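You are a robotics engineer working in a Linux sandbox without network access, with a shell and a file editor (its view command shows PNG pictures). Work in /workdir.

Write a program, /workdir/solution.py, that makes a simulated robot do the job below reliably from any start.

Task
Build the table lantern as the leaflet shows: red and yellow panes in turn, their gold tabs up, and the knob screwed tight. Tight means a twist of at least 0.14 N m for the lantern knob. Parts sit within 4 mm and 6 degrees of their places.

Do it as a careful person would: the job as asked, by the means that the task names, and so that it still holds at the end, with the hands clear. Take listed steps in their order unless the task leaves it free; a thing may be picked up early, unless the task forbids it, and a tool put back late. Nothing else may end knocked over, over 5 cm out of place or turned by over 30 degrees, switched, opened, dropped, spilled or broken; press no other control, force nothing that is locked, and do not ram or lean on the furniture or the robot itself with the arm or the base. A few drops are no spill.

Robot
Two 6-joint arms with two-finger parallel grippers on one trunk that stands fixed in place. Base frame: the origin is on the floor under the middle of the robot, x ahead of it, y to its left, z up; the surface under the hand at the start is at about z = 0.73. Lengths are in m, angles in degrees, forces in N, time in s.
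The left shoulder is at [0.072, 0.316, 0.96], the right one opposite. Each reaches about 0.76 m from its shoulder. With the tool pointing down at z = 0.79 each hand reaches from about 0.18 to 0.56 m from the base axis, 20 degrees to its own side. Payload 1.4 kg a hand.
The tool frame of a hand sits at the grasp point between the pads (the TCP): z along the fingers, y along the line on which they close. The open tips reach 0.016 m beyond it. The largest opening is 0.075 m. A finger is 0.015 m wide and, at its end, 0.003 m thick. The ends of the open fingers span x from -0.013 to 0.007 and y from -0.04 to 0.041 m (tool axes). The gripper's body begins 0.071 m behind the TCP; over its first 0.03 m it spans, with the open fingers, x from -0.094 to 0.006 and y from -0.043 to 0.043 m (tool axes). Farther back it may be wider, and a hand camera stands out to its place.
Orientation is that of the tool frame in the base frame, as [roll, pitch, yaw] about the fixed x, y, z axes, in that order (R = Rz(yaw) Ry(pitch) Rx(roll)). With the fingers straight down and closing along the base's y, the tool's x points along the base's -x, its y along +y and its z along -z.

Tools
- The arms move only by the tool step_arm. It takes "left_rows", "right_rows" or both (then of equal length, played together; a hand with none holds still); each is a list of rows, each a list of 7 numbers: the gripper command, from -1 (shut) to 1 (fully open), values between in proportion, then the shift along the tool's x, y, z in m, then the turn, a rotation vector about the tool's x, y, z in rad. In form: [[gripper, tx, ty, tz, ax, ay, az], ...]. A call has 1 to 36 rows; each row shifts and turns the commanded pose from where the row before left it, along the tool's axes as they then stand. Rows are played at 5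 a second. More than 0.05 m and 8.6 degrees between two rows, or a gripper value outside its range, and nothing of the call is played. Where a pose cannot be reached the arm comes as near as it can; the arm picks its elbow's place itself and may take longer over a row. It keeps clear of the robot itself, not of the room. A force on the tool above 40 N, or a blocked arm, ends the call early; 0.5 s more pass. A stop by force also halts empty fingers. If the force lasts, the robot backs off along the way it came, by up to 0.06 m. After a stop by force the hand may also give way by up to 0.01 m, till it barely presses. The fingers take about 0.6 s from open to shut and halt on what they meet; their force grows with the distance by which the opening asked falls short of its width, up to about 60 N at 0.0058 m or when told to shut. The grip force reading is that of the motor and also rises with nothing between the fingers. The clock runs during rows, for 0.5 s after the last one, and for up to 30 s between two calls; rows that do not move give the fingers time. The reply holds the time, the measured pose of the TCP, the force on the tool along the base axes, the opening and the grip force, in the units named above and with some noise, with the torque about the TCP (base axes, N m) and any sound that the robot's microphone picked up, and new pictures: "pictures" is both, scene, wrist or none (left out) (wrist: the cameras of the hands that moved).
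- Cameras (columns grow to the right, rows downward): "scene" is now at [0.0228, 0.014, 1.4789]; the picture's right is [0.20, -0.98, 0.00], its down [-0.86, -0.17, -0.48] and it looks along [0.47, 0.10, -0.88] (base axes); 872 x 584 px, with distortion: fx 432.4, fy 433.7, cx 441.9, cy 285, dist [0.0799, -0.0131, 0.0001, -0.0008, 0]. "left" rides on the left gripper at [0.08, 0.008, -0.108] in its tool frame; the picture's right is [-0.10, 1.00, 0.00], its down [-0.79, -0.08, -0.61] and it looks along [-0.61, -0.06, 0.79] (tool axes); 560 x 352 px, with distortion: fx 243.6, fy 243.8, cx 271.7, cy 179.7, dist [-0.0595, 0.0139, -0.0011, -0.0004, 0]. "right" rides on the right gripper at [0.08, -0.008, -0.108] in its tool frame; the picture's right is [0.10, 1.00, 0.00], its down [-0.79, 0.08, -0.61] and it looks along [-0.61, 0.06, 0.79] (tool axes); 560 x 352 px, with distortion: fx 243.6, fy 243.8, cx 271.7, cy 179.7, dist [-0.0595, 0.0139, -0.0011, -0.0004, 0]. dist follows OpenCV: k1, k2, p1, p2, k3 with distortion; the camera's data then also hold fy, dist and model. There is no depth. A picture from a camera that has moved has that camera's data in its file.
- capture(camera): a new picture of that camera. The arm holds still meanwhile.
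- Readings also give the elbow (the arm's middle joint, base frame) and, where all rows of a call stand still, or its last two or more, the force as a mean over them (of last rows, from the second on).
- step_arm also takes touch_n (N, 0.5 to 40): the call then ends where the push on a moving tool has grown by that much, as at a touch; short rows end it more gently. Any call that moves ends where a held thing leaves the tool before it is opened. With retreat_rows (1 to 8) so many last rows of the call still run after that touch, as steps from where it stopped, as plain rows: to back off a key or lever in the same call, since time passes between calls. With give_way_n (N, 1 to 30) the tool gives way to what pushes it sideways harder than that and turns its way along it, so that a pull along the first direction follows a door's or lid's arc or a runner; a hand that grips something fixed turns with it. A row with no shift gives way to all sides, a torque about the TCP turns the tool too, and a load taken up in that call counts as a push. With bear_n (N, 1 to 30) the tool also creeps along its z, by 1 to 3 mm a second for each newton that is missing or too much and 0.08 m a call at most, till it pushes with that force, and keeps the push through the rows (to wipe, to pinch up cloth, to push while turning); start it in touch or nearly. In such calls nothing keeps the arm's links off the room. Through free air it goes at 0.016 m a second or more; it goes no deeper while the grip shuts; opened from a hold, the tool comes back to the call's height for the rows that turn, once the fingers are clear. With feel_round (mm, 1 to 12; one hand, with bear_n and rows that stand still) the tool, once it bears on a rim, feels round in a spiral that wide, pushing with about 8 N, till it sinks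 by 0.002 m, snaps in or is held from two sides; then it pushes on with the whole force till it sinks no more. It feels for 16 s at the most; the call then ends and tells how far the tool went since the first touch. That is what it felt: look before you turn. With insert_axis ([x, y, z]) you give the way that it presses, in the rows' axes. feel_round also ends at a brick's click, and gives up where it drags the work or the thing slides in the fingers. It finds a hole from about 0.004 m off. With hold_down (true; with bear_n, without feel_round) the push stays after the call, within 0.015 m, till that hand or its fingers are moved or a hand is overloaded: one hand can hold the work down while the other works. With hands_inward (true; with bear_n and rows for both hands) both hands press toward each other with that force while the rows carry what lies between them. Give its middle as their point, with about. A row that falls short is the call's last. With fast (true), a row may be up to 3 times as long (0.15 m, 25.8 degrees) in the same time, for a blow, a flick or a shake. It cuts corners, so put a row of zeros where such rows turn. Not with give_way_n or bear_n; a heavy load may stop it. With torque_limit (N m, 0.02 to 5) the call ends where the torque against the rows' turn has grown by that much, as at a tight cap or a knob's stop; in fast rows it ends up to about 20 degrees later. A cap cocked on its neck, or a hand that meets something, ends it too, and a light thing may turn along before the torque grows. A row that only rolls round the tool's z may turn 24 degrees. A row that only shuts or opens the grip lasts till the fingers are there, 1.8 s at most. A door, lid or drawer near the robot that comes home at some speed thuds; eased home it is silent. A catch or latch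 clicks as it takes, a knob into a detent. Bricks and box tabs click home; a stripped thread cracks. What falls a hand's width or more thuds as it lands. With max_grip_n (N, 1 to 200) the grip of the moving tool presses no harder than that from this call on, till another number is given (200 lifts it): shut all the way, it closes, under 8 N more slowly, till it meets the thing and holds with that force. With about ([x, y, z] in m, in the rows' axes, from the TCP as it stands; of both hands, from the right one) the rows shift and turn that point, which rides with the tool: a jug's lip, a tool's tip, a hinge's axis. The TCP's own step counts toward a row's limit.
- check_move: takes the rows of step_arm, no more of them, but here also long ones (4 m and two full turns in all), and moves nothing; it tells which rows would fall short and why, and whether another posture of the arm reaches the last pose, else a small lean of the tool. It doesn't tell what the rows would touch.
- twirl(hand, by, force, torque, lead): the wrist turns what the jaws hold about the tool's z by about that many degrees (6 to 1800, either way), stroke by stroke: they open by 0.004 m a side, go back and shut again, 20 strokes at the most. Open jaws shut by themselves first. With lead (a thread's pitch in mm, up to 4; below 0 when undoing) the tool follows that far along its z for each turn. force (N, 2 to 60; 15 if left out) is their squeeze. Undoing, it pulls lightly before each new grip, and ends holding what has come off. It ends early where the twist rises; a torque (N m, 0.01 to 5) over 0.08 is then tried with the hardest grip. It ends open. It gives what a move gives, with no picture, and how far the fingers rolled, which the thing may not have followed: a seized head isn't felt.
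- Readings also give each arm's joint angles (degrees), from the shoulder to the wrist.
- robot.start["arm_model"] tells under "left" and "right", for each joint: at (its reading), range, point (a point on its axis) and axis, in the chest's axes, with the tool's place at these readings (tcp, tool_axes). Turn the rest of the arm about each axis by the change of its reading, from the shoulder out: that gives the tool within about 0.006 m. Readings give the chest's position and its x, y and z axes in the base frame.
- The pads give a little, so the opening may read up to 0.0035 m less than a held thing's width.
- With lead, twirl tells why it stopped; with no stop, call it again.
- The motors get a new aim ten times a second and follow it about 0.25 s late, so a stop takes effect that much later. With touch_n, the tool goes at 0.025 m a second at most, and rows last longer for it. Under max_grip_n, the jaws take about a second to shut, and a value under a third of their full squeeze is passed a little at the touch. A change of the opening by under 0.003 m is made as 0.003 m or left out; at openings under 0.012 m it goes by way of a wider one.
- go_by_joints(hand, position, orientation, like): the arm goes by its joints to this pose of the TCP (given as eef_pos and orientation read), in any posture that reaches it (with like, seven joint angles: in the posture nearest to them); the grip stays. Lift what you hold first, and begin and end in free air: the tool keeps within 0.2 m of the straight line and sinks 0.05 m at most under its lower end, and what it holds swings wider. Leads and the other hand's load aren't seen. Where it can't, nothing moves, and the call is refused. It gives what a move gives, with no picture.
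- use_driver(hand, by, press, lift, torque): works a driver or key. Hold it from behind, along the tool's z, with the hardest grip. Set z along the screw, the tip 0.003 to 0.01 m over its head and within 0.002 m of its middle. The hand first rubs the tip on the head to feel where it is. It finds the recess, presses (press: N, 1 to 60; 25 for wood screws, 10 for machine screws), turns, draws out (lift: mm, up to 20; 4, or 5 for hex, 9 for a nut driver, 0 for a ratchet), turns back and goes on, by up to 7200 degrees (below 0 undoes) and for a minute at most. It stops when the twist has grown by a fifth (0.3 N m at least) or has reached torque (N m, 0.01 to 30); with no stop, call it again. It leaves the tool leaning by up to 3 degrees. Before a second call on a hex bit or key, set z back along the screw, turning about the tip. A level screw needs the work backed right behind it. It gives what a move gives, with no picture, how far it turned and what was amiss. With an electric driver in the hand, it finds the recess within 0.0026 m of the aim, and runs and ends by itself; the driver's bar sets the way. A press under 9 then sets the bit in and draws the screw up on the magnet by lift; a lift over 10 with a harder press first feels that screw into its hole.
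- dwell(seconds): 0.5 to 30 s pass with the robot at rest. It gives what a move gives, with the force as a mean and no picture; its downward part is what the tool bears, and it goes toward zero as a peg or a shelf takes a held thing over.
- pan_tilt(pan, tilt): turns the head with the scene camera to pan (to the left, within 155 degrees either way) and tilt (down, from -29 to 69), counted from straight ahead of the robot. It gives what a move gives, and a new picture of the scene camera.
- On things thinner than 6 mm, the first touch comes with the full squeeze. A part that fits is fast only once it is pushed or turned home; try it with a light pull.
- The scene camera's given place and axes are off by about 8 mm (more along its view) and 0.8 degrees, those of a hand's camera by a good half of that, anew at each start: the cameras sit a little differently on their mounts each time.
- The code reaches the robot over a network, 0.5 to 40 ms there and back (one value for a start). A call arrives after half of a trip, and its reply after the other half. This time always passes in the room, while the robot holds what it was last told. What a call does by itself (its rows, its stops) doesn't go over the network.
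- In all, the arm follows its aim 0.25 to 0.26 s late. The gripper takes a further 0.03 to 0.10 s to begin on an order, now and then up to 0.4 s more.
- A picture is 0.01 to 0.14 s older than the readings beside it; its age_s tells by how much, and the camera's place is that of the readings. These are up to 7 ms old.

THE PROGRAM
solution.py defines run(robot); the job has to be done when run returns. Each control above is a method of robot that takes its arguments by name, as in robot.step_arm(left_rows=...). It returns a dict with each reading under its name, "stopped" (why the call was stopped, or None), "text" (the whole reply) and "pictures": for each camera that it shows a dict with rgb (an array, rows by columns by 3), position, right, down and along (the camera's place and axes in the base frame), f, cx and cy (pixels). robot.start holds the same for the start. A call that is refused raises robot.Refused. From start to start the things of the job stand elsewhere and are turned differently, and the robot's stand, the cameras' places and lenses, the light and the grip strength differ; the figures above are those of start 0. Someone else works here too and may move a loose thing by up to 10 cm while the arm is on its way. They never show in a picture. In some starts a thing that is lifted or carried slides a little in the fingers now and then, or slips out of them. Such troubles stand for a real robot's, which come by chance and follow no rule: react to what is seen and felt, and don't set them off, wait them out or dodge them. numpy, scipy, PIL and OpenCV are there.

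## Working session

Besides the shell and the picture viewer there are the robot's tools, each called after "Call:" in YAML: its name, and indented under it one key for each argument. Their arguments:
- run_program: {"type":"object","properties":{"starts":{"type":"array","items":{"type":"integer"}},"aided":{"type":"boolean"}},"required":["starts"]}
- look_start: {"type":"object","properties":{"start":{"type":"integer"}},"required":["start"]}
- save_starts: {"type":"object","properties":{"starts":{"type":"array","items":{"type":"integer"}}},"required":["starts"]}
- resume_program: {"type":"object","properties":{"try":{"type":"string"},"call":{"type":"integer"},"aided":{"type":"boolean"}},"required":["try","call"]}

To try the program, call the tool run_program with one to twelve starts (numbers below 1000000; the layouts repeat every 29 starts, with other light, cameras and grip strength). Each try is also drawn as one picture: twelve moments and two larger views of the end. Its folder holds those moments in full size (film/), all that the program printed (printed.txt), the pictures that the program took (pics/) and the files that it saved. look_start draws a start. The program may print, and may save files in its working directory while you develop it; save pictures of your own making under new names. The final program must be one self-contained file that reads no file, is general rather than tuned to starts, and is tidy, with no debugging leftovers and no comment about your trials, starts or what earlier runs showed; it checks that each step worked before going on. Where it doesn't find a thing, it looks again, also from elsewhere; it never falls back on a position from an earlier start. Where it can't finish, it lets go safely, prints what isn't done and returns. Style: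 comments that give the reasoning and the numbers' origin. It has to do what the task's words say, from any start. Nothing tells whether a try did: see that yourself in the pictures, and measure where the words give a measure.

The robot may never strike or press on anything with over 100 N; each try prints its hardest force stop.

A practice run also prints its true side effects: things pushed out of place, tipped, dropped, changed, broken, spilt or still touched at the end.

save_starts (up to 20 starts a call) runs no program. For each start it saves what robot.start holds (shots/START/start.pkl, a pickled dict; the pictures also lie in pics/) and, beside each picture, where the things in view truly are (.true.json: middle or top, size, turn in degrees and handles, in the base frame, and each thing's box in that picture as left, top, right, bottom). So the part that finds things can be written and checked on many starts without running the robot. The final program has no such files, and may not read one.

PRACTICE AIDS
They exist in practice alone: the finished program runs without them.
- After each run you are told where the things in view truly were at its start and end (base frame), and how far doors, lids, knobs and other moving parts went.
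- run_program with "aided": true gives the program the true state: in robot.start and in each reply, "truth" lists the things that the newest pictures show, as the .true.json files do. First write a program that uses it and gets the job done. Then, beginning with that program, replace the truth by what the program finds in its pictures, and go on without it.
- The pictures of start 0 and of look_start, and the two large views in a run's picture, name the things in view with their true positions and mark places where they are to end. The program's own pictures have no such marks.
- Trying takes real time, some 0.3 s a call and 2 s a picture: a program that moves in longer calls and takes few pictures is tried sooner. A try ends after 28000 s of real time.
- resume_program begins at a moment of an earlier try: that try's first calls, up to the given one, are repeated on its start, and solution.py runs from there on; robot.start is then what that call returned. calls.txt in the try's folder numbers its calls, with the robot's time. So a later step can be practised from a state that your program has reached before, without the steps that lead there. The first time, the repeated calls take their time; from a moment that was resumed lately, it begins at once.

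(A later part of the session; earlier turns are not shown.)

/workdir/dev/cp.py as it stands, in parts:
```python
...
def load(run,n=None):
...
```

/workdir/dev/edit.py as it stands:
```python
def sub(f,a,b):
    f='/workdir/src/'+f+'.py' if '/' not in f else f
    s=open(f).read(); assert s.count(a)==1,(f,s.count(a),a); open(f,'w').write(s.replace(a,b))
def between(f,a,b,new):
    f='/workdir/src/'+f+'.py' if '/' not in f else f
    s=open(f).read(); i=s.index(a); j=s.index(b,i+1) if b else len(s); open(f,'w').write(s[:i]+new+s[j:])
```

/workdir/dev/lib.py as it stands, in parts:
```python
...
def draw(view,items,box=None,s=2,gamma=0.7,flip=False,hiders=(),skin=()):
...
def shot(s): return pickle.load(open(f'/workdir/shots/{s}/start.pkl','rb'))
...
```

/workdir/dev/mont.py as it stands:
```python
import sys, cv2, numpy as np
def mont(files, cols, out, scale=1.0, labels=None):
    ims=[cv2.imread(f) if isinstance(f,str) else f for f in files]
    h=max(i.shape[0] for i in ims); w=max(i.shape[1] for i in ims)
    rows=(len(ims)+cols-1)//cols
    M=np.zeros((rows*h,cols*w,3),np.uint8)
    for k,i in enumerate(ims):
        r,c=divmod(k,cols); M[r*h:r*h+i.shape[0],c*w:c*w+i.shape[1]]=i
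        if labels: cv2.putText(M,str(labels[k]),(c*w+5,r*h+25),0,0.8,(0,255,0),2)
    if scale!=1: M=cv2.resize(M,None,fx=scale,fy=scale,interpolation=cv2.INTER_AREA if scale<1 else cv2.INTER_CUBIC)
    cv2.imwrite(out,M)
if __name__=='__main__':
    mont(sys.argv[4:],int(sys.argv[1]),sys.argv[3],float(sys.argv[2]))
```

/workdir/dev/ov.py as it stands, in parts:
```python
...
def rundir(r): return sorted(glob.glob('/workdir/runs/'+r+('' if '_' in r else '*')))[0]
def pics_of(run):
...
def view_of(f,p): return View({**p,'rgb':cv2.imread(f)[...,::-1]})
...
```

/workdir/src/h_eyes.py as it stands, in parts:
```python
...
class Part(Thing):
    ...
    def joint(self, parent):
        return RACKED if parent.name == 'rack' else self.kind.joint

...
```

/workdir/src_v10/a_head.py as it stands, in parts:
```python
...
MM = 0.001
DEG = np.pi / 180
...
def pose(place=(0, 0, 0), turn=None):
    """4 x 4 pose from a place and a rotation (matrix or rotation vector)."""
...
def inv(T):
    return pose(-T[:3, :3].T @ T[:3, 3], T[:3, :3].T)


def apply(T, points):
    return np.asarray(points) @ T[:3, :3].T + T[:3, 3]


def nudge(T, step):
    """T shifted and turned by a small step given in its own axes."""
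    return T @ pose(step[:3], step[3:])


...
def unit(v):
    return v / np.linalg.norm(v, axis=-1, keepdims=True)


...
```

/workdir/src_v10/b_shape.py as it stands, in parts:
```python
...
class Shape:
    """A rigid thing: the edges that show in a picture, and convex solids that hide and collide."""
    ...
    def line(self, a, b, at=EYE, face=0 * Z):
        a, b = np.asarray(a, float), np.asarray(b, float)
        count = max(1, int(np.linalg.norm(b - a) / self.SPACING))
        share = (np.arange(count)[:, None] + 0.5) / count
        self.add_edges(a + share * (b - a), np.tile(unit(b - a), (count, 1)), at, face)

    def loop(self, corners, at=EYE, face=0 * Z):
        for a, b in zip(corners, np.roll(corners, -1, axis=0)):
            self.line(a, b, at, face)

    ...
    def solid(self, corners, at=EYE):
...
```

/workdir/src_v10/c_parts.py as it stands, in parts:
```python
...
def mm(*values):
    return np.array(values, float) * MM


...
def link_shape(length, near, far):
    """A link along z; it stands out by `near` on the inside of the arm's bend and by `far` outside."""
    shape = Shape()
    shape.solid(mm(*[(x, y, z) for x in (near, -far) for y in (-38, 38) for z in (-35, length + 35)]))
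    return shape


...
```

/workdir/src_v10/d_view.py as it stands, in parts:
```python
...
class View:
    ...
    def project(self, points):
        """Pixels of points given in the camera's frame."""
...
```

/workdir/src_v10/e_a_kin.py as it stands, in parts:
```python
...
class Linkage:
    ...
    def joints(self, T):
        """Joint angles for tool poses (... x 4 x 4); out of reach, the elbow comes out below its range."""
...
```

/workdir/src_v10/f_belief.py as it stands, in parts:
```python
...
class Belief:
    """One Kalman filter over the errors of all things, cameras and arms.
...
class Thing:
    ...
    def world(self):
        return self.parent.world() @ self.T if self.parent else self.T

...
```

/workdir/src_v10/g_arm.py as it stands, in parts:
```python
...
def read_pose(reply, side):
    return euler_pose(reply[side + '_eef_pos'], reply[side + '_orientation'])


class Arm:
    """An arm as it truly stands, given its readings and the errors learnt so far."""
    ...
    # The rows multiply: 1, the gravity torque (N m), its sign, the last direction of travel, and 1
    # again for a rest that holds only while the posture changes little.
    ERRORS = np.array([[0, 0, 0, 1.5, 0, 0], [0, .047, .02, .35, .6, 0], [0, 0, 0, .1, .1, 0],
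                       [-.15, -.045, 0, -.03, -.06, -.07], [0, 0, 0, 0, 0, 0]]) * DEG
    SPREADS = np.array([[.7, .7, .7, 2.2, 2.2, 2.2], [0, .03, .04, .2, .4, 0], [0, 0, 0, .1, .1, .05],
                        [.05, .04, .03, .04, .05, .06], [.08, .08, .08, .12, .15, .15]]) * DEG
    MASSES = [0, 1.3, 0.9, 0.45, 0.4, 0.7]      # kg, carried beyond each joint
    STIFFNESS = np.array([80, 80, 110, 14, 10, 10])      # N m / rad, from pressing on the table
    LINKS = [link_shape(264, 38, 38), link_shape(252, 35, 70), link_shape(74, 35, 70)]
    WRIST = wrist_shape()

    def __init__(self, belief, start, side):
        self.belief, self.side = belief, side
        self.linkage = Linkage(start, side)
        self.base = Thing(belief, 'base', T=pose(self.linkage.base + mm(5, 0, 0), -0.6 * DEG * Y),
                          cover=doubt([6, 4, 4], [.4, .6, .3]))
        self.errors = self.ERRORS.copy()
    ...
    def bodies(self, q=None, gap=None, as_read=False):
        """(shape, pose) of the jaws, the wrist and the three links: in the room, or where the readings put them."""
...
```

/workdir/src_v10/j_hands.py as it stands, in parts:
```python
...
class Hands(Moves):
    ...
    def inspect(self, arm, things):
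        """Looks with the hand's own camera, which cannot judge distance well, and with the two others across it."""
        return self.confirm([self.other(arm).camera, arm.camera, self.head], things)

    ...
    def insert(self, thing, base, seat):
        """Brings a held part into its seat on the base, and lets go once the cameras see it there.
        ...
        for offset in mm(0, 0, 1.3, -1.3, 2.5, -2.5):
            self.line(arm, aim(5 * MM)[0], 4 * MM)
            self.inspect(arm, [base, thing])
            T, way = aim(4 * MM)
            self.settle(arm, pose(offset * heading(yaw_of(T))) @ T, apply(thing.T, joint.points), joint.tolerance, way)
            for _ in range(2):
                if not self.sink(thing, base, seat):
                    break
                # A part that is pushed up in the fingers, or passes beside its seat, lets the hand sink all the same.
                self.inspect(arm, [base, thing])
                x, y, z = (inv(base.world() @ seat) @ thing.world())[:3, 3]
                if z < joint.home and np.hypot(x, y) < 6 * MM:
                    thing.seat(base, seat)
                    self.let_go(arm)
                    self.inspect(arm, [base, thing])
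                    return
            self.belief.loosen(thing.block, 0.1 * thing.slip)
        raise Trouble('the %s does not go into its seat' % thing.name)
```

View /workdir/view/ov.png

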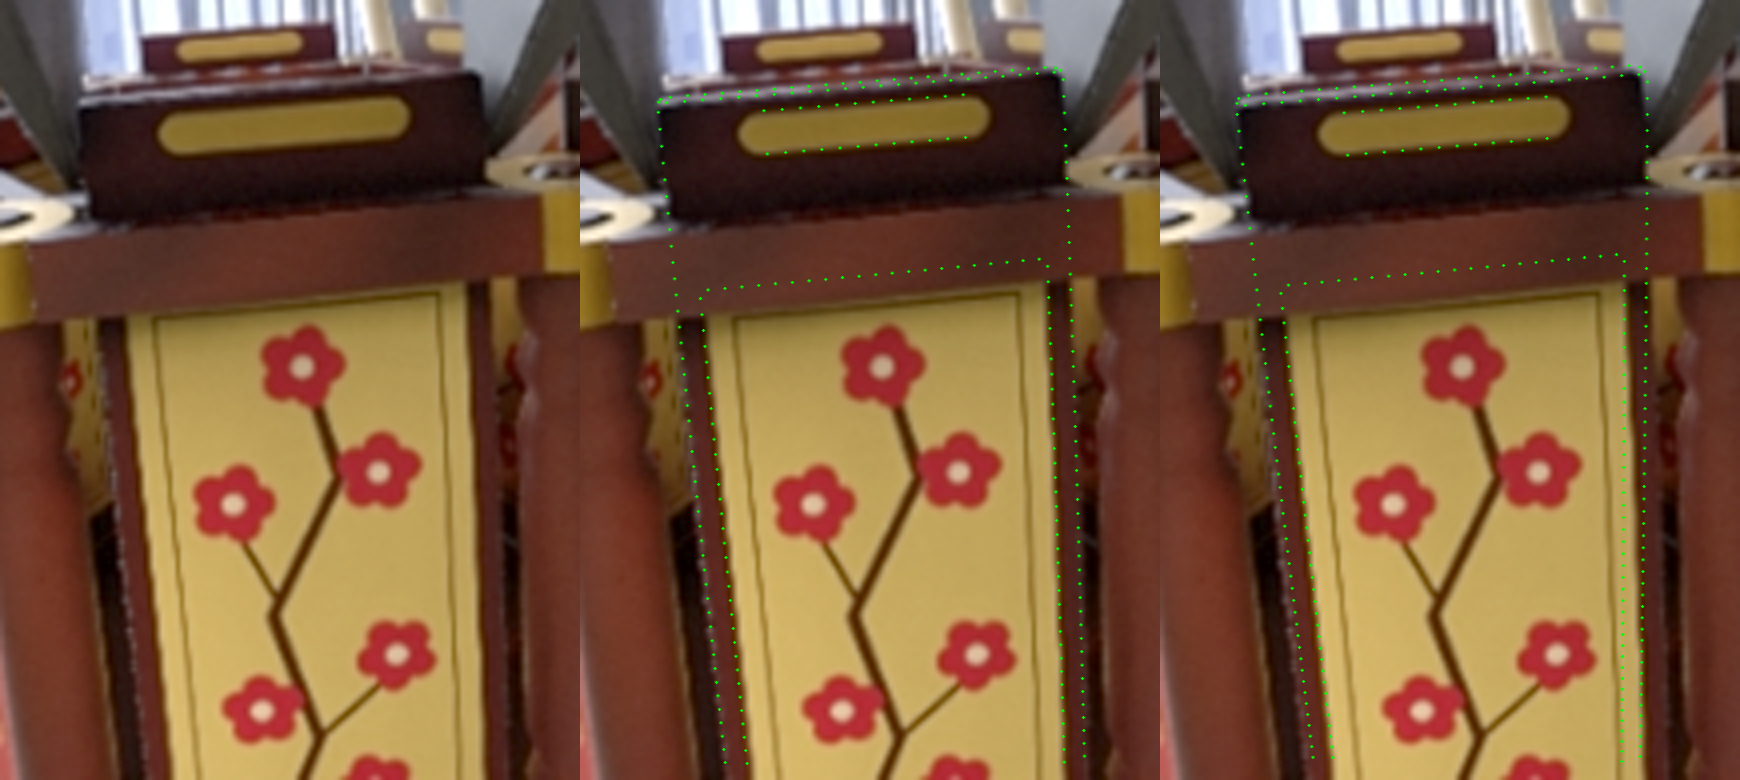

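```bash
cd /workdir/dev; python3 - <<'EOF'
from edit import *
sub('j_hands','''                # A part that is pushed up in the fingers, or passes beside its seat, lets the hand sink all the same.
                self.inspect(arm, [base, thing])
                x, y, z = (inv(base.world() @ seat) @ thing.world())[:3, 3]
                if z < joint.home and np.hypot(x, y) < 6 * MM:
''','''                # A part that is pushed up in the fingers, or passes beside its seat, lets the hand sink all the same.
                # It is judged at the seat's mouth, for deeper down a pane's dark frame hardly shows.
                self.inspect(arm, [base, thing])
                x, y, z = apply(inv(base.world() @ seat) @ thing.world(), joint.entry * Z)
                if z < joint.entry + joint.home and np.hypot(x, y) < 6 * MM:
''')
EOF
cd ..; cat dev/gd2.py | head -50; python3 - <<'EOF'
import pickle
for run,n in (('042_start147',504),('042_start151',285)):
    log=pickle.load(open('/workdir/runs/%s/log.pkl'%run,'rb'))
    for name,kw,r in log[1:]:
        if r['_n']==n: print(run,name,len(kw.get('left_rows',[])),r['text'][:1500]); print()
EOF
```

```text
import sys; sys.path.insert(0,'/workdir/dev')
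from lib import *
import re
TR=trunk_shape(); rows=[]
for run in sorted(glob.glob('/workdir/runs/0*_*')):
    name=os.path.basename(run)
    if not os.path.exists(run+'/log.pkl'): continue
    try: log=pickle.load(open(run+'/log.pkl','rb'))
    except Exception: continue
    if not isinstance(log,list) or len(log[0])!=3: continue
    b=Belief(); arms=[Arm(b,shot(0),s) for s in('left','right')]
    for a in arms: a.errors*=0; a.base.T=pose(a.linkage.base)
    low=[99,99]; last={}
    for k,kw,r in log[1:]:
        if k!='step_arm': continue
        guard=re.search(r"\((row \d+: [^)]*robot's body[^)]*)\)",r['text'])
        for a in arms:
            if a.side+'_rows' not in kw: continue
            P=np.array(r[a.side+'_eef_pos'])
            if a.side in last and np.abs(P-last[a.side]).max()<0.006 and not guard: continue
            last[a.side]=P
            a.q=a.linkage.joints(read_pose(r,a.side)); a.gap=r[a.side+'_finger_gap']
            if P[0]>0.36 and a.q[2]<115*DEG and not guard: continue
            B=a.bodies(); d=[s.distance(apply(inv(T),TR.skin[::3])).min()/MM for s,T in B[:2]+B[3:]]
            own=min(B[2][0].distance(apply(inv(B[2][1])@T,s.skin[::3])).min() for s,T in B[:2])/MM
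            if guard: print(name,r.get('_n'),guard.group(1)[-45:],'trunk',np.round(d),'own %.0f'%own,(a.q/DEG).round(),flush=True)
            else: low=[min(low[0],min(d)),min(low[1],own)]
    rows.append((name,*np.round(low)))
print(sorted([(r[1],r[0]) for r in rows])[:14]); print(sorted([(r[2],r[0]) for r in rows])[:14])
042_start147 step_arm 36 time_s: 871.2
left_eef_pos: [0.3557, 0.0259, 0.9812]
left_orientation: [176.5, 56.1, -160.2]
left_contact_force: [-2.0, 5.4, -2.5]
left_wrist_torque: [-0.02, -0.06, 0.02]
left_finger_gap: 0.0723
left_grasp_force: 0.0
left_joint angles: [59.1, 20.3, 0.0, 89.1, 60.6, 145.6, 75.5]
left_elbow: [0.1168, 0.2041, 1.2079]
left hand out of reach, approached as far as the arm can: row 3 (row 3: the arm would meet the other arm; short by 0.017 m and 1.0 degrees)
right_eef_pos: [0.3555, -0.121, 1.0491]
right_orientation: [177.2, 52.9, -93.4]
right_contact_force: [3.1, -1.2, 1.8]
right_wrist_torque: [-0.01, 0.0, 0.05]
right_finger_gap: 0.0749
right_grasp_force: 0.0
right_joint angles: [13.8, 3.0, 0.0, 93.5, 66.1, 39.2, -65.9]
right_elbow: [0.0932, -0.292, 1.2241]
left joints allow a turn about the tool's z of: [0.0, -40.0]
chest position: [-0.0, -0.0, 0.96]
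chest axes: [[1.0, 0.0, 0.0], [0.0, 1.0, 0.0], [0.0, 0.0, 1.0]]
head pan, tilt: [-0.1, 58.0]

042_start151 step_arm 29 time_s: 640.1
left_eef_pos: [0.3012, -0.079, 0.9048]
left_orientation: [-178.7, 24.4, 135.2]
left_contact_force: [-2.8, 5.4, -0.8]
left_wrist_torque: [0.07, 0.02, 0.03]
left_finger_gap: 0.045
left_grasp_force: 0.0
left_joint angles: [57.9, 27.9, 0.0, 87.6, 40.4, 94.1, 11.9]
left_elbow: [0.136, 0.1781, 1.1932]
left hand out of reach, approached as far as the arm can: row 22 (row 22: the arm would meet the other arm; short by 0.007 m and 2.0 degrees)
right_eef_pos: [0.3503, -0.1679, 1.089]
right_orientation: [-173.3, 53.0, -84.0]
right_contact_force: [-0.2, 0.2, -2.4]
right_wrist_torque: [-0.05, -0.04, -0.03]
right_finger_gap: 0.075
right_grasp_force: 0.0
right_joint angles: [5.1, 1.9, 0.0, 85.2, 83.0, 37.3, -82.6]
right_elbow: [0.0891, -0.2969, 1.2241]
left joints allow a turn about the tool's z of: [0.0, -110.0]
chest position: [-0.0, 0.0001, 0.9599]
chest axes: [[1.0, 0.0, 0.0], [0.0, 1.0, 0.0], [0.0, 0.0, 1.0]]
head pan, tilt: [0.1, 58.1]
```

```bash
cd /workdir; export OMP_NUM_THREADS=1 OPENBLAS_NUM_THREADS=1; cat > dev/gd3.py <<'EOF'
import sys; sys.path.insert(0,'/workdir/dev')
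from lib import *
import re
names=['jaws','wrist','upper','fore','link3']
for run in sorted(glob.glob('/workdir/runs/0*_*')):
    name=os.path.basename(run)
    if not os.path.exists(run+'/log.pkl') or int(name[:3])<30: continue
    try: log=pickle.load(open(run+'/log.pkl','rb'))
    except Exception: continue
    if not isinstance(log,list) or len(log[0])!=3: continue
    b=Belief(); arms=[Arm(b,shot(0),s) for s in('left','right')]
    for a in arms: a.errors*=0; a.base.T=pose(a.linkage.base)
    for i,(k,kw,r) in enumerate(log):
        if k!='step_arm': continue
        g=re.findall(r"row (\d+): the arm would meet the other arm; short by (\S+) m",r['text'])
        if not g: continue
        a=arms['right_rows' in kw]; o=arms['right_rows' not in kw]; rows=kw[a.side+'_rows']
        T=read_pose(log[i-1][2],a.side); o.q=o.linkage.joints(read_pose(r,o.side)); o.gap=r[o.side+'_finger_gap']; a.gap=r[a.side+'_finger_gap']
        Ts=[T]
        for row in rows: Ts.append(nudge(Ts[-1],np.array(row[1:])))
        print(name,r['_n'],g,'q other',(o.q/DEG).round())
        for j in range(max(0,int(g[0][0])-2),min(len(Ts),int(g[-1][0])+3)):
            a.q=a.linkage.joints(Ts[j]); A,B=a.bodies(),o.bodies()
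            D=np.array([[cKDTree(apply(T2,s2.skin)).query(apply(T1,s1.skin))[0].min() for s2,T2 in B] for s1,T1 in A])/MM
            ij=np.dstack(np.unravel_index(np.argsort(D.ravel())[:3],D.shape))[0]
            print('  row',j,(a.q/DEG).round(),[(names[x],names[y],round(D[x,y])) for x,y in ij])
EOF
python3 dev/gd3.py
```

```text
Traceback (most recent call last):
  File "/workdir/dev/gd3.py", line 18, in <module>
    T=read_pose(log[i-1][2],a.side); o.q=o.linkage.joints(read_pose(r,o.side)); o.gap=r[o.side+'_finger_gap']; a.gap=r[a.side+'_finger_gap']
  File "/workdir/src/g_arm.py", line 10, in read_pose
    return euler_pose(reply[side + '_eef_pos'], reply[side + '_orientation'])
                      ~~~~~^^^^^^^^^^^^^^^^^^^
KeyError: 'right_eef_pos'
```

```bash
cd /workdir; export OMP_NUM_THREADS=1 OPENBLAS_NUM_THREADS=1; sed -i "s/T=read_pose(log\[i-1\]\[2\],a.side);/T=read_pose([e[2] for e in log[:i] if a.side+'_eef_pos' in e[2]][-1],a.side);/" dev/gd3.py; python3 dev/gd3.py
```

```text
034_start93 87 [('6', '0.004')] q other [ 45. -25. 104.  76.  -0.   0.]
  row 4 [80. 56. 51. 24. -2. -1.] [('jaws', 'upper', 1), ('wrist', 'upper', 14), ('link3', 'upper', 22)]
  row 5 [80. 56. 52. 24. -2. -1.] [('jaws', 'upper', 1), ('wrist', 'upper', 13), ('link3', 'upper', 22)]
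  row 6 [80. 56. 53. 23. -3. -1.] [('jaws', 'upper', 1), ('wrist', 'upper', 12), ('link3', 'upper', 21)]
  row 7 [80. 56. 53. 23. -3. -1.] [('jaws', 'upper', 1), ('wrist', 'upper', 12), ('link3', 'upper', 21)]
036_start50 257 [('4', '0.011')] q other [ 69. -12.  85.  75.  26.  29.]
  row 2 [-59.  54.  55.  61.  17.  82.] [('fore', 'jaws', 4), ('link3', 'jaws', 18), ('upper', 'jaws', 70)]
  row 3 [-60.  53.  52.  64.  17.  82.] [('fore', 'jaws', 2), ('link3', 'jaws', 12), ('wrist', 'jaws', 63)]
  row 4 [-60.  53.  49.  68.  16.  82.] [('fore', 'jaws', 2), ('link3', 'jaws', 9), ('wrist', 'jaws', 50)]
  row 5 [-60.  53.  49.  68.  16.  82.] [('fore', 'jaws', 2), ('link3', 'jaws', 9), ('wrist', 'jaws', 50)]
  row 6 [-58.  50.  51.  69.  16.  81.] [('fore', 'jaws', 13), ('link3', 'jaws', 19), ('wrist', 'jaws', 51)]
036_start50 260 [('2', '0.015')] q other [-59.  53.  51.  66.  17.  82.]
  row 0 [ 69. -12.  85.  75.  26.  29.] [('jaws', 'fore', 3), ('jaws', 'link3', 12), ('jaws', 'wrist', 59)]
  row 1 [72. -9. 82. 76. 29. 30.] [('jaws', 'fore', 0), ('jaws', 'link3', 26), ('jaws', 'upper', 56)]
  row 2 [75. -6. 80. 76. 31. 32.] [('jaws', 'fore', 1), ('jaws', 'link3', 41), ('jaws', 'upper', 42)]
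  row 3 [75. -6. 80. 76. 31. 32.] [('jaws', 'fore', 1), ('jaws', 'link3', 41), ('jaws', 'upper', 42)]
  row 4 [72. -3. 75. 81. 30. 30.] [('jaws', 'fore', 1), ('jaws', 'link3', 27), ('jaws', 'upper', 53)]
036_start50 263 [('1', '0.015')] q other [-59.  53.  51.  66.  17.  82.]
  row 0 [ 72. -10.  83.  76.  29.  30.] [('jaws', 'fore', 2), ('jaws', 'link3', 24), ('jaws', 'upper', 58)]
  row 1 [75. -6. 80. 77. 31. 32.] [('jaws', 'fore', 0), ('jaws', 'link3', 39), ('jaws', 'upper', 45)]
  row 2 [77. -4. 78. 78. 33. 33.] [('jaws', 'fore', 1), ('jaws', 'upper', 32), ('jaws', 'link3', 54)]
  row 3 [77. -4. 78. 78. 33. 33.] [('jaws', 'fore', 1), ('jaws', 'upper', 32), ('jaws', 'link3', 54)]
036_start50 266 [('1', '0.02')] q other [-59.  53.  51.  66.  18.  82.]
  row 0 [ 72. -10.  83.  76.  29.  30.] [('jaws', 'fore', 2), ('jaws', 'link3', 24), ('jaws', 'upper', 58)]
  row 1 [75. -5. 77. 79. 31. 32.] [('jaws', 'fore', 1), ('jaws', 'link3', 42), ('jaws', 'upper', 45)]
  row 2 [75. -5. 77. 79. 31. 32.] [('jaws', 'fore', 1), ('jaws', 'link3', 42), ('jaws', 'upper', 45)]
  row 3 [ 78. -10.  78.  79.  34.  33.] [('jaws', 'fore', 15), ('jaws', 'link3', 41), ('jaws', 'upper', 63)]
036_start50 269 [('1', '0.019')] q other [-59.  53.  51.  66.  18.  82.]
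  row 0 [ 72. -10.  83.  76.  29.  30.] [('jaws', 'fore', 1), ('jaws', 'link3', 24), ('jaws', 'upper', 59)]
  row 1 [75. -5. 77. 79. 31. 32.] [('jaws', 'fore', 1), ('jaws', 'link3', 42), ('jaws', 'upper', 46)]
  row 2 [75. -5. 77. 79. 31. 32.] [('jaws', 'fore', 1), ('jaws', 'link3', 42), ('jaws', 'upper', 46)]
  row 3 [ 78. -10.  78.  79.  34.  33.] [('jaws', 'fore', 15), ('jaws', 'link3', 41), ('jaws', 'upper', 63)]
036_start50 270 [('1', '0.043')] q other [-59.  53.  51.  66.  18.  82.]
  row 0 [ 72. -10.  83.  76.  29.  30.] [('jaws', 'fore', 1), ('jaws', 'link3', 24), ('jaws', 'upper', 58)]
  row 1 [ 82. -12.  87.  75.  31.  31.] [('jaws', 'fore', 27), ('jaws', 'upper', 50), ('jaws', 'link3', 62)]
  row 2 [ 92. -12.  89.  75.  34.  32.] [('jaws', 'fore', 52), ('jaws', 'upper', 75), ('jaws', 'link3', 103)]
  row 3 [102. -12.  90.  75.  36.  33.] [('jaws', 'fore', 80), ('jaws', 'upper', 90), ('wrist', 'fore', 131)]
042_start147 504 [('3', '0.017')] q other [ 14.   3.  94.  66. -51. -66.]
  row 1 [-59.  22.  95.  55. -56. -75.] [('link3', 'jaws', 30), ('jaws', 'jaws', 59), ('wrist', 'jaws', 63)]
  row 2 [-59.  22.  89.  60. -55. -76.] [('link3', 'jaws', 27), ('jaws', 'jaws', 51), ('wrist', 'jaws', 60)]
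  row 3 [-59.  22.  84.  66. -54. -76.] [('link3', 'jaws', 27), ('jaws', 'jaws', 47), ('wrist', 'jaws', 60)]
  row 4 [-59.  22.  84.  66. -54. -76.] [('link3', 'jaws', 27), ('jaws', 'jaws', 47), ('wrist', 'jaws', 60)]
  row 5 [-60.  19.  83.  70. -54. -79.] [('link3', 'jaws', 38), ('jaws', 'jaws', 48), ('wrist', 'jaws', 72)]
042_start151 285 [('22', '0.007')] q other [  5.   2.  85.  83. -53. -83.]
  row 20 [-56.  26.  90.  41.  -5. -17.] [('link3', 'jaws', 31), ('jaws', 'jaws', 47), ('wrist', 'jaws', 69)]
  row 21 [-58.  28.  89.  40.  -4. -13.] [('link3', 'jaws', 26), ('jaws', 'jaws', 46), ('wrist', 'jaws', 62)]
  row 22 [-59.  30.  87.  38.  -3. -10.] [('link3', 'jaws', 21), ('jaws', 'jaws', 53), ('wrist', 'jaws', 55)]
  row 23 [-59.  30.  87.  38.  -3. -10.] [('link3', 'jaws', 21), ('jaws', 'jaws', 53), ('wrist', 'jaws', 55)]
  row 24 [-58.  32.  91.  34.  -3.  -9.] [('link3', 'jaws', 33), ('fore', 'jaws', 66), ('wrist', 'jaws', 69)]
```

```bash
cd /workdir; export OMP_NUM_THREADS=1 OPENBLAS_NUM_THREADS=1; cat >> dev/gd3.py <<'EOF'
            if name[:3]=='042':
                (s1,T1),(s2,T2)=A[4],B[0]; P1,P2=apply(T1,s1.skin),apply(T2,s2.skin); d,ix=cKDTree(P2).query(P1); m=d.argmin()
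                print('      link3 pt',(s1.skin[m]/MM).round(),'jaws pt',(s2.skin[ix[m]]/MM).round(),'jaws pt in link3',(apply(inv(T1),P2[ix[m]])/MM).round(),'link3 pt in jaws',(apply(inv(T2),P1[m])/MM).round())
EOF
python3 dev/gd3.py | tail -24
```

```text
  row 2 [ 92. -12.  89.  75.  34.  32.] [('jaws', 'fore', 52), ('jaws', 'upper', 75), ('jaws', 'link3', 103)]
  row 3 [102. -12.  90.  75.  36.  33.] [('jaws', 'fore', 80), ('jaws', 'upper', 90), ('wrist', 'fore', 131)]
042_start147 504 [('3', '0.017')] q other [ 14.   3.  94.  66. -51. -66.]
  row 1 [-59.  22.  95.  55. -56. -75.] [('link3', 'jaws', 30), ('jaws', 'jaws', 59), ('wrist', 'jaws', 63)]
      link3 pt [-70.  16. 109.] jaws pt [-7. 37. 15.] jaws pt in link3 [-98.  15. 120.] link3 pt in jaws [-27.  52.  31.]
  row 2 [-59.  22.  89.  60. -55. -76.] [('link3', 'jaws', 27), ('jaws', 'jaws', 51), ('wrist', 'jaws', 60)]
      link3 pt [-70.  10. 109.] jaws pt [-20.  42.   0.] jaws pt in link3 [-95.  11. 120.] link3 pt in jaws [-39.  57.  13.]
  row 3 [-59.  22.  84.  66. -54. -76.] [('link3', 'jaws', 27), ('jaws', 'jaws', 47), ('wrist', 'jaws', 60)]
      link3 pt [-70.   3. 109.] jaws pt [-41.  49. -23.] jaws pt in link3 [-97.   4. 109.] link3 pt in jaws [-51.  63.  -3.]
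  row 4 [-59.  22.  84.  66. -54. -76.] [('link3', 'jaws', 27), ('jaws', 'jaws', 47), ('wrist', 'jaws', 60)]
      link3 pt [-70.   3. 109.] jaws pt [-41.  49. -23.] jaws pt in link3 [-97.   4. 109.] link3 pt in jaws [-51.  63.  -3.]
  row 5 [-60.  19.  83.  70. -54. -79.] [('link3', 'jaws', 38), ('jaws', 'jaws', 48), ('wrist', 'jaws', 72)]
      link3 pt [-70.   3. 109.] jaws pt [-53.  55. -36.] jaws pt in link3 [-107.    4.  117.] link3 pt in jaws [-74.  75. -12.]
042_start151 285 [('22', '0.007')] q other [  5.   2.  85.  83. -53. -83.]
  row 20 [-56.  26.  90.  41.  -5. -17.] [('link3', 'jaws', 31), ('jaws', 'jaws', 47), ('wrist', 'jaws', 69)]
      link3 pt [-70. -38. 109.] jaws pt [-7. 37. 15.] jaws pt in link3 [-101.  -38.  111.] link3 pt in jaws [-14.  53.  40.]
  row 21 [-58.  28.  89.  40.  -4. -13.] [('link3', 'jaws', 26), ('jaws', 'jaws', 46), ('wrist', 'jaws', 62)]
      link3 pt [-70. -25. 103.] jaws pt [-7. 37. 15.] jaws pt in link3 [-95. -28. 103.] link3 pt in jaws [-12.  48.  38.]
  row 22 [-59.  30.  87.  38.  -3. -10.] [('link3', 'jaws', 21), ('jaws', 'jaws', 53), ('wrist', 'jaws', 55)]
      link3 pt [-70. -19.  97.] jaws pt [-7. 37. 15.] jaws pt in link3 [-90. -17.  95.] link3 pt in jaws [-8. 48. 32.]
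  row 23 [-59.  30.  87.  38.  -3. -10.] [('link3', 'jaws', 21), ('jaws', 'jaws', 53), ('wrist', 'jaws', 55)]
      link3 pt [-70. -19.  97.] jaws pt [-7. 37. 15.] jaws pt in link3 [-90. -17.  95.] link3 pt in jaws [-8. 48. 32.]
  row 24 [-58.  32.  91.  34.  -3.  -9.] [('link3', 'jaws', 33), ('fore', 'jaws', 66), ('wrist', 'jaws', 69)]
      link3 pt [-70. -22.  67.] jaws pt [-7. 37. 15.] jaws pt in link3 [-103.  -24.   65.] link3 pt in jaws [-12.  52.  44.]
```

```bash
cd /workdir; export OMP_NUM_THREADS=1 OPENBLAS_NUM_THREADS=1; cat > dev/l3.py <<'EOF'
import sys; sys.path.insert(0,'/workdir/dev')
from ov import *
run=rundir('042_start147'); P=pics_of(run); log=pickle.load(open(run+'/log.pkl','rb'))
b=Belief(); arms=[Arm(b,shot(0),s) for s in('left','right')]
cands=[]; last=None
for k,kw,r in log[1:]:
    if 'left_eef_pos' in r: last=r
    n=r['_n']
    if n in P and 'scene' in P[n][0] and last:
        cam=pose(P[n][1]['position'],np.c_[P[n][1]['right'],P[n][1]['down'],P[n][1]['along']])
        for a in arms:
            a.q=a.linkage.joints(read_pose(last,a.side)); s,T=a.bodies()[4]; T=inv(cam)@T
            if T[2,3]>0.2 and abs(T[0,3])<0.7*T[2,3] and abs(T[1,3])<0.5*T[2,3]: cands.append((abs(unit(T[:3,3])@T[:3,0]),n,a.side,T))
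cands.sort(key=lambda c:c[0]); ims=[]; used=[]
for c,n,side,T in cands:
    if any(abs(n-u)<25 for u in used): continue
    used.append(n); v=view_of(*P[n]); px=v.project(apply(T,mm(-20,0,60))); 
    sh=Shape(); sh.solid(mm((-200,0,0),(-200,.1,0),(-200,0,.1),(-200.1,0,0))); sh.loop(mm((35,0,-35),(-70,0,-35),(-70,0,109),(35,0,109))); sh.line(mm(-93,0,30),mm(-93,0,109))
    ims.append(draw(v,[(sh,T)],box=(max(px[0]-130,0),max(px[1]-130,0),max(px[0]-130,0)+260,max(px[1]-130,0)+260),s=2.1)); print(n,side,round(c,2))
    if len(ims)==3: break
mont(ims,3,'/workdir/view/ov.png')
EOF
python3 dev/l3.py
```

```text
263 left 0.0
389 left 0.02
612 left 0.02
```

View /workdir/view/ov.png

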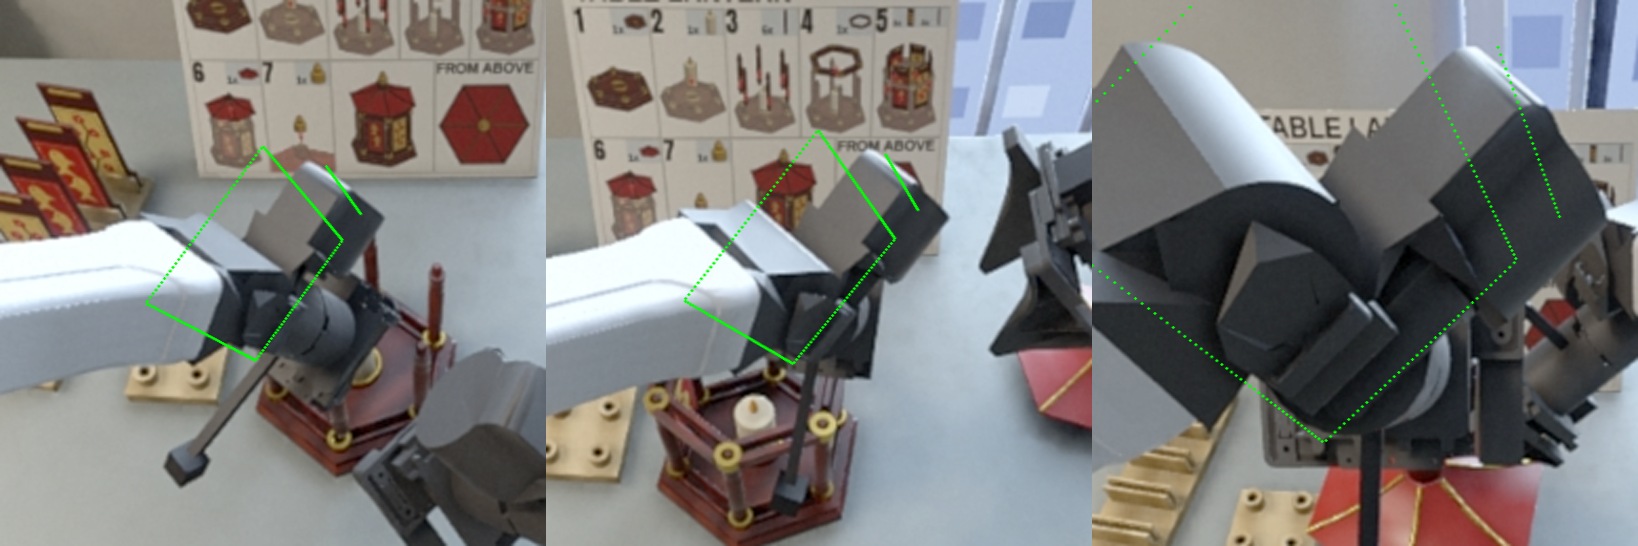

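```bash
cd /workdir/dev; export OMP_NUM_THREADS=1 OPENBLAS_NUM_THREADS=1; python3 - <<'EOF'
from edit import *
sub('g_arm','link_shape(74, 35, 70)]','link_shape(74, 35, 98)]')
EOF
cd ..; cat dev/sim.py | head -90
(GUARD=1 python3 dev/sim.py 6 0 2 4 8 10 12 14 16 18 20 22 24 26 > /tmp/simA.txt 2>&1 &) ; (GUARD=1 python3 dev/sim.py 1 3 5 7 9 11 13 15 17 19 21 23 25 27 28 > /tmp/simB.txt 2>&1 &); sleep 5
```

```text
# kinematic dry run of the job's planning with perfect eyes
import sys; sys.path.insert(0,'/workdir/dev')
from lib import *
import traceback
GUARD=int(os.environ.get('GUARD',0)); ERR=int(os.environ.get('ERR',0))
V=int(os.environ.get('V',0))
if os.environ.get('HOOKS'):
    os.makedirs('/tmp/hk',exist_ok=True); os.chdir('/tmp/hk'); exec(open('/workdir/dev/hooks.py').read()); checkpoint=lambda job:0
class Bot:
    class Refused(Exception): pass
    def __init__(s,start):
        s.start=start; s.T={k:read_pose(start,k) for k in('left','right')}; s.gap={k:0.075 for k in s.T}; s.t=0; s.n=0; s.pics=0; s.twist=0.1; s.low=np.ones(2)
    def reply(s):
        r={'stopped':None,'text':''}; s.n+=1
        for k,T in s.T.items():
            r[k+'_eef_pos']=T[:3,3]; r[k+'_orientation']=Rotation.from_matrix(T[:3,:3]).as_euler('xyz',degrees=True); r[k+'_finger_gap']=s.gap[k]; r[k+'_wrist_torque']=[0,0,s.twist]; r[k+'_contact_force']=[0,0,0]
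        return r
    def go_by_joints(s,**k): return s.reply()
    def step_arm(s,**kw):
        for k in s.T:
            for row in kw.get(k+'_rows',[]):
                assert np.linalg.norm(row[1:4])<=0.05 and np.linalg.norm(row[4:])<=8.6*DEG
                s.T[k]=nudge(s.T[k],np.array(row[1:])); s.t+=0.2
                if GUARD:
                    a=s.job.arms[k=='right']; o=s.job.other(a)
                    if getattr(s,'oq',None) is not o.q: s.oq=o.q; s.op=np.vstack([apply(T,sh.skin) for sh,T in o.bodies(as_read=True)])
                    B=a.bodies(a.linkage.joints(s.T[k]),as_read=True)
                    d=[nearest(B,s.op,0.06),nearest(B,s.job.TRUNK.skin,0.06)]; s.low=np.minimum(s.low,d)
                    if V and min(d)<0.008: print('      GUARD',k,(np.array(d)/MM).round(),[f.name for f in traceback.extract_stack()[-9:-2]],(a.linkage.joints(s.T[k])/DEG).round(),(o.q/DEG).round())
                if row[0]>-1: s.gap[k]=(row[0]+1)/2*0.075
                elif 'max_grip_n' in kw: s.gap[k]=s.width-0.0012
        s.t+=0.5
        return s.reply()
Arm.sag=lambda s,q:np.zeros(6)
class Sim(Job):
    def __init__(c,s):
        b=Bot(shot(s))
        if os.environ.get('HOOKS'): REC[0]=Rec(b); REC[0].log.append(('',{},b.reply()))
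        super().__init__(b); c.s=s; c.notes=[]; c.strokes=0; b.job=c; rng=np.random.default_rng(s+1000*ERR)
        for a in c.arms: a.lead*=0; a.errors*=0; a.base.T=pose(mm(float(os.environ.get('SH',0)),0,float(os.environ.get('SZ',0))))@a.base.T
        for a in c.arms if ERR else []:
            a.errors[:2]=(Arm.ERRORS+Arm.SPREADS*rng.normal(size=(5,6)))[:2]; a.base.T=pose(mm(6,4,4)*rng.normal(size=3))@a.base.T
    def reveal(c):
        F=pickle.load(open('/workdir/view/found/t%d.pkl'%c.s,'rb')); c.table=F[0][2]
        for t,(n,lost,T) in zip(c.things,F[1:]):
            if lost: T=pose([0.19,0.06,TABLE],90*DEG*Z)@lying(14,18)
            if t.parent is None: t.lay(T,1,1)
        for p,y in zip(sorted(c.panes,key=lambda p:p.world()[0,3]),(0,1,1,0,0,1)): p.tints=[y]*30
    def find_table(c): c.reveal()
    def adapt(c,*a): pass
    def see_fingers(c,*a): pass
    def picture(c,cam): c.robot.pics+=1
    def survey(c,*a): return []
    def find(c,*a): return True
    def locate(c,v,t): return True
    def take(c,t,plan,*a):
        c.robot.width=plan.grip.width; T=t.world()@plan.hold
        c.say('take',t.name,plan.arm.side,'w%.0f'%(plan.grip.width/MM),'tilt %.0f'%(180-tilt_of(T)/DEG),'room %.0f'%(plan.arm.linkage.room(plan.arm.joints_for(T))/DEG),'clear %.1f'%(c.clearance(plan.arm,plan.arm.joints_for(T),c.fixtures([t]),plan.grip.opening)/MM))
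        super().take(t,plan,*a)
    def say(c,*a):
        if V: print('   %4.0fs cpu %3.0f'%(c.robot.t,time.process_time()-c.t0),*a,flush=True)
    def insert(c,t,base,seat):
        a=t.parent; q=a.joints_for(raised(base.world()@seat,t.kind.joint.rest)@inv(t.T)); room=min(a.linkage.room(a.joints_for(raised(base.world()@seat,h)@inv(t.T))) for h in c.heights(t))
        cl=c.clearance(a,q,c.fixtures(),a.holding.opening,False)/MM
        c.say('  insert room %.0f clear %.1f'%(room/DEG,cl))
        c.notes.append('%s%s%.0f/%.0f'%(t.name[:2],a.side[0].upper(),180-tilt_of(a.world(q))/DEG,room/DEG)+('!%.1f'%cl if cl<2 else ''))
        super().insert(t,base,seat)
    def put_down(c,t,goal):
        c.notes.append('[%s->%s]'%(t.name,(goal[:2,3]/MM).round().astype(int))); c.say('  put down',goal[:3,3]); super().put_down(t,goal)
    def watch(c,arm,*a,**k):
        q=arm.q; r=super().watch(arm,*a,**k)
        if not r: c.notes.append('(blind)')
        if not r or np.abs(arm.q-q).max()>0.01: c.say('  watch',arm.side,r,(arm.q/DEG).round(),'d %.2f'%np.linalg.norm(arm.camera.world()[:3,3]-a[0]))
        return r
    def convenience(c,feet):
        r=super().convenience(feet)
        if len(feet)==1: c.notes.append('foot%s conv %.1f'%((feet[0,:2,3]/MM).round().astype(int),r[0]/DEG))
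        else: c.notes.append('best %.1f of %d'%(r.max()/DEG,len(r)))
        return r
    def shut_jaws(c,arm,sq):
        if c.knob.fitted:
            c.robot.width=0.028; c.strokes+=1
            if c.strokes==1: c.notes.append('screw%s %.0f'%(arm.side[0].upper(),c.stroke(arm,c.knob.world()[None,:3,3])[1][0]/DEG))
            if c.strokes>1: c.robot.twist=0.5
        super().shut_jaws(arm,sq)
if __name__=='__main__':
  for s in map(int,sys.argv[1:]):
    c=Sim(s); c.t0=time.process_time()
    try: c.build(); c.finish()
    except Trouble as e: c.notes.append('GAVE UP %s %s'%(e,c.undone()))
```

```bash
sleep 570; cat /tmp/simA.txt /tmp/simB.txt | cut -c1-330
```

```text
6 [23.  4.] sim 802 cpu 186 calls 357 pics 262 foot[354 145] conv 13.0 [knob->[ 276 -120]] caR25/18 poL5/15 poL5/20 poL25/33 poL25/39 poL25/39 poL25/39 crL20/35 paL30/20 paL30/19 paL25/17 paL25/18 paL35/16 paL30/17 roR40/18 knR90/30 screwL 17
0 [25. 22.] sim 752 cpu 100 calls 346 pics 254 foot[391  89] conv 12.9 caR30/24 poL25/24 poL25/27 poL25/29 poL25/34 poL25/36 poL25/39 crR20/18 paL35/16 paL30/19 paL25/15 paL25/17 paL35/17 paL35/15 roR40/20 knR50/25 screwL 17
2 [26. 25.] sim 754 cpu 81 calls 341 pics 254 foot[444  37] conv 4.2 caR40/29 poL30/17 poL25/19 poL25/19 poL25/29 poL25/29 poL25/33 crR20/18 paL35/15 paL35/16 paL50/17 paL30/16 paL50/17 paL50/27 roR35/17 knR45/11 screwL 13
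4 [23. 26.] sim 759 cpu 88 calls 346 pics 262 foot[423 -53] conv -10.0 best 14.0 of 473 [foot->[385 -11]] caR30/32 poL25/17 poL25/18 poL25/25 poL25/27 poL25/33 poL25/34 crR20/27 paL40/14 paL30/17 paL30/18 paL50/16 paL25/17 paL45/16 roR25/20 knR45/17 screwR 17
8 [25. 26.] sim 722 cpu 90 calls 338 pics 254 foot[470  95] conv 6.1 caL35/32 poL25/14 poL25/19 poL25/21 poL25/29 poL25/30 poL25/34 crR20/7 paL35/16 paL35/17 paL30/14 paL30/18 paL45/14 paL45/14 roR50/20 knR50/18 screwL 14
1 [24.  7.] sim 738 cpu 92 calls 342 pics 254 foot[413  37] conv 7.5 caR25/24 poL25/18 poL25/20 poL25/25 poL25/29 poL25/33 poL25/35 crR20/21 paL30/18 paL35/14 paL25/17 paL45/18 paL45/16 paL45/14 roR30/17 knR50/27 screwL 17
3 [25. 22.] sim 771 cpu 112 calls 345 pics 254 foot[357  25] conv 12.9 caR25/29 poL25/22 poL25/25 poL25/28 poL25/32 poL25/36 poL25/38 crR20/24 paL35/15 paL30/16 paL25/17 paL25/16 paL30/17 paL35/13 roR25/19 knR45/18 screwL 17
5 [24. 18.] sim 753 cpu 93 calls 338 pics 254 foot[375  40] conv 12.8 caR30/29 poL25/22 poL25/24 poL25/28 poL25/32 poL25/36 poL25/37 crR20/24 paL35/14 paL40/15 paL30/15 paL25/16 paL30/18 paL25/18 roR25/16 knR45/18 screwL 17
7 [22. 13.] sim 763 cpu 94 calls 345 pics 254 foot[419  27] conv 6.3 caR25/24 poL25/17 poL25/17 poL25/25 poL25/26 poL25/33 poL25/33 crR20/22 paL30/17 paL50/13 paL40/13 paL30/18 paL45/16 paL25/17 roR35/20 knR50/27 screwL 15
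9 [24. 23.] sim 779 cpu 88 calls 353 pics 262 foot[406   7] conv -10.0 best 2.2 of 311 [foot->[397  18]] caL30/32 poL25/18 poL25/19 poL25/26 poL25/28 poL25/34 poL25/35 crR20/24 paL50/12 paL20/4 paL40/14 paL35/26 paL50/16 paL60/19 roR25/17 knR50/29 screwL 17
```

```bash
pgrep -fa sim.py; cat /tmp/simA.txt /tmp/simB.txt | cut -c1-330 | sed -E 's/ calls [0-9]+ pics [0-9]+//; s/(po[LR][0-9/]+ ){6}/.. /'
```

```text
6 [23.  4.] sim 802 cpu 186 foot[354 145] conv 13.0 [knob->[ 276 -120]] caR25/18 .. crL20/35 paL30/20 paL30/19 paL25/17 paL25/18 paL35/16 paL30/17 roR40/18 knR90/30 screwL 17
0 [25. 22.] sim 752 cpu 100 foot[391  89] conv 12.9 caR30/24 .. crR20/18 paL35/16 paL30/19 paL25/15 paL25/17 paL35/17 paL35/15 roR40/20 knR50/25 screwL 17
2 [26. 25.] sim 754 cpu 81 foot[444  37] conv 4.2 caR40/29 .. crR20/18 paL35/15 paL35/16 paL50/17 paL30/16 paL50/17 paL50/27 roR35/17 knR45/11 screwL 13
4 [23. 26.] sim 759 cpu 88 foot[423 -53] conv -10.0 best 14.0 of 473 [foot->[385 -11]] caR30/32 .. crR20/27 paL40/14 paL30/17 paL30/18 paL50/16 paL25/17 paL45/16 roR25/20 knR45/17 screwR 17
8 [25. 26.] sim 722 cpu 90 foot[470  95] conv 6.1 caL35/32 .. crR20/7 paL35/16 paL35/17 paL30/14 paL30/18 paL45/14 paL45/14 roR50/20 knR50/18 screwL 14
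10 [24. 18.] sim 738 cpu 107 foot[412  86] conv 11.6 caL25/32 .. crR20/16 paL30/18 paL25/15 paL35/13 paL25/14 paL40/16 paL45/27 roR35/15 knR60/29 screwL 17
12 [23. 14.] sim 753 cpu 158 foot[378 -12] conv 6.2 caR25/30 .. crR20/28 paL30/18 paL50/15 paL40/14 paL30/18 paL45/17 paL25/18 roR35/25 knR75/39 screwR 17
14 [22. 20.] sim 786 cpu 176 foot[366 -61] conv -3.6 best 12.9 of 579 [foot->[335 -45]] caR25/35 .. crR20/31 paL30/14 paL30/16 paL30/15 paL45/16 paL30/19 paL45/16 roR40/32 knR45/22 screwR 17
16 [25. 22.] sim 740 cpu 112 foot[403  32] conv 7.6 caR25/25 .. crR20/23 paL30/19 paL35/13 paL25/18 paL25/14 paL40/14 paL45/14 roR35/21 knR60/33 screwL 17
18 [25. 18.] sim 796 cpu 161 foot[497  -6] conv -10.0 best 11.7 of 958 [foot->[422  21]] caR25/24 .. crR20/22 paL50/15 paL30/17 paL30/17 paL45/17 paL25/17 paL45/15 roR45/26 knR65/34 screwL 14
20 [25. 26.] sim 758 cpu 123 foot[361 -39] conv 5.1 caR25/33 .. crR20/30 paL35/14 paL30/15 paL35/14 paL45/13 paL25/15 paL45/15 roR25/24 knR45/22 screwR 17
22 [25. 26.] sim 744 cpu 122 foot[446 102] conv 9.2 caL25/30 .. crR20/11 paL45/18 paL35/18 paL25/15 paL30/17 paL35/17 paL45/16 roR55/24 knR90/34 screwL 17
24 [23. 22.] sim 759 cpu 131 foot[529 141] conv -10.0 best 12.8 of 387 [foot->[482 149]] caL30/31 .. crL20/26 paL35/17 paL30/15 paL30/13 paL30/20 paL45/15 paL45/16 roR55/17 knR60/19 screwL 16
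26 [23. 22.] sim 769 cpu 110 foot[520  38] conv -10.0 best 13.0 of 701 [foot->[455  84]] caR25/15 .. crR20/11 paL35/17 paL30/14 paL30/16 paL45/15 paL30/18 paL45/15 roR40/15 knR65/29 screwL 15
1 [24.  7.] sim 738 cpu 92 foot[413  37] conv 7.5 caR25/24 .. crR20/21 paL30/18 paL35/14 paL25/17 paL45/18 paL45/16 paL45/14 roR30/17 knR50/27 screwL 17
3 [25. 22.] sim 771 cpu 112 foot[357  25] conv 12.9 caR25/29 .. crR20/24 paL35/15 paL30/16 paL25/17 paL25/16 paL30/17 paL35/13 roR25/19 knR45/18 screwL 17
5 [24. 18.] sim 753 cpu 93 foot[375  40] conv 12.8 caR30/29 .. crR20/24 paL35/14 paL40/15 paL30/15 paL25/16 paL30/18 paL25/18 roR25/16 knR45/18 screwL 17
7 [22. 13.] sim 763 cpu 94 foot[419  27] conv 6.3 caR25/24 .. crR20/22 paL30/17 paL50/13 paL40/13 paL30/18 paL45/16 paL25/17 roR35/20 knR50/27 screwL 15
9 [24. 23.] sim 779 cpu 88 foot[406   7] conv -10.0 best 2.2 of 311 [foot->[397  18]] caL30/32 .. crR20/24 paL50/12 paL20/4 paL40/14 paL35/26 paL50/16 paL60/19 roR25/17 knR50/29 screwL 17
11 [23. 17.] sim 755 cpu 145 foot[315  22] conv 14.2 caR25/32 .. crR20/29 paL30/14 paL35/17 paL25/15 paL25/17 paL35/17 paL25/15 roR25/23 knR50/33 screwL 17
13 [26. 25.] sim 756 cpu 136 foot[465 -54] conv -10.0 best 6.7 of 579 [foot->[392  -6]] caR30/31 .. crR20/26 paL30/17 paL50/16 paL40/16 paL45/16 paL45/17 paL40/27 roR25/18 knR65/37 screwR 16
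15 [23. 26.] sim 757 cpu 115 foot[352 121] conv 3.8 caR35/26 .. crL20/34 paL30/19 paL25/18 paL25/14 paL30/22 paL40/22 paL50/9 roR35/16 knR75/36 screwL 17
17 [25.  5.] sim 768 cpu 125 foot[357  70] conv 14.0 caR25/25 .. crR20/23 paL35/15 paL25/18 paL25/15 paL30/17 paL25/18 paL30/15 roR35/22 knR80/39 screwL 17
19 [22. 16.] sim 781 cpu 160 foot[405 -30] conv -10.0 best 11.8 of 340 [foot->[388  -8]] caR25/29 .. crR20/27 paL50/15 paL30/17 paL30/18 paL40/15 paL25/17 paL45/16 roR45/30 knR45/19 screwR 17
21 [26. 23.] sim 757 cpu 112 foot[445  81] conv 8.5 caR25/16 .. crL20/26 paL45/14 paL30/18 paL30/17 paL35/14 paL25/17 paL40/13 roR40/17 knR50/22 screwL 16
23 [23. 12.] sim 751 cpu 140 foot[401  25] conv 9.3 caR25/26 .. crR20/23 paL45/18 paL45/15 paL35/16 paL30/17 paL35/15 paL25/15 roR25/15 knR50/29 screwL 17
25 [23. 10.] sim 785 cpu 142 foot[411  70] conv 11.6 caR25/21 .. crR20/19 paL40/16 paL25/15 paL25/14 paL35/13 paL25/19 paL40/17 roR35/17 knR50/25 screwL 17
27 [30.  7.] sim 737 cpu 105 foot[398 136] conv 12.5 caL25/35 .. crL20/32 paL25/15 paL30/15 paL25/17 paL25/14 paL30/14 paL35/18 roR40/15 knR70/12 screwL 17
28 [22. 11.] sim 758 cpu 103 foot[349  88] conv 13.0 caR25/24 .. crR20/22 paL30/20 paL25/18 paL30/18 paL25/17 paL35/19 paL40/23 roR30/17 knR55/30 screwL 17
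```

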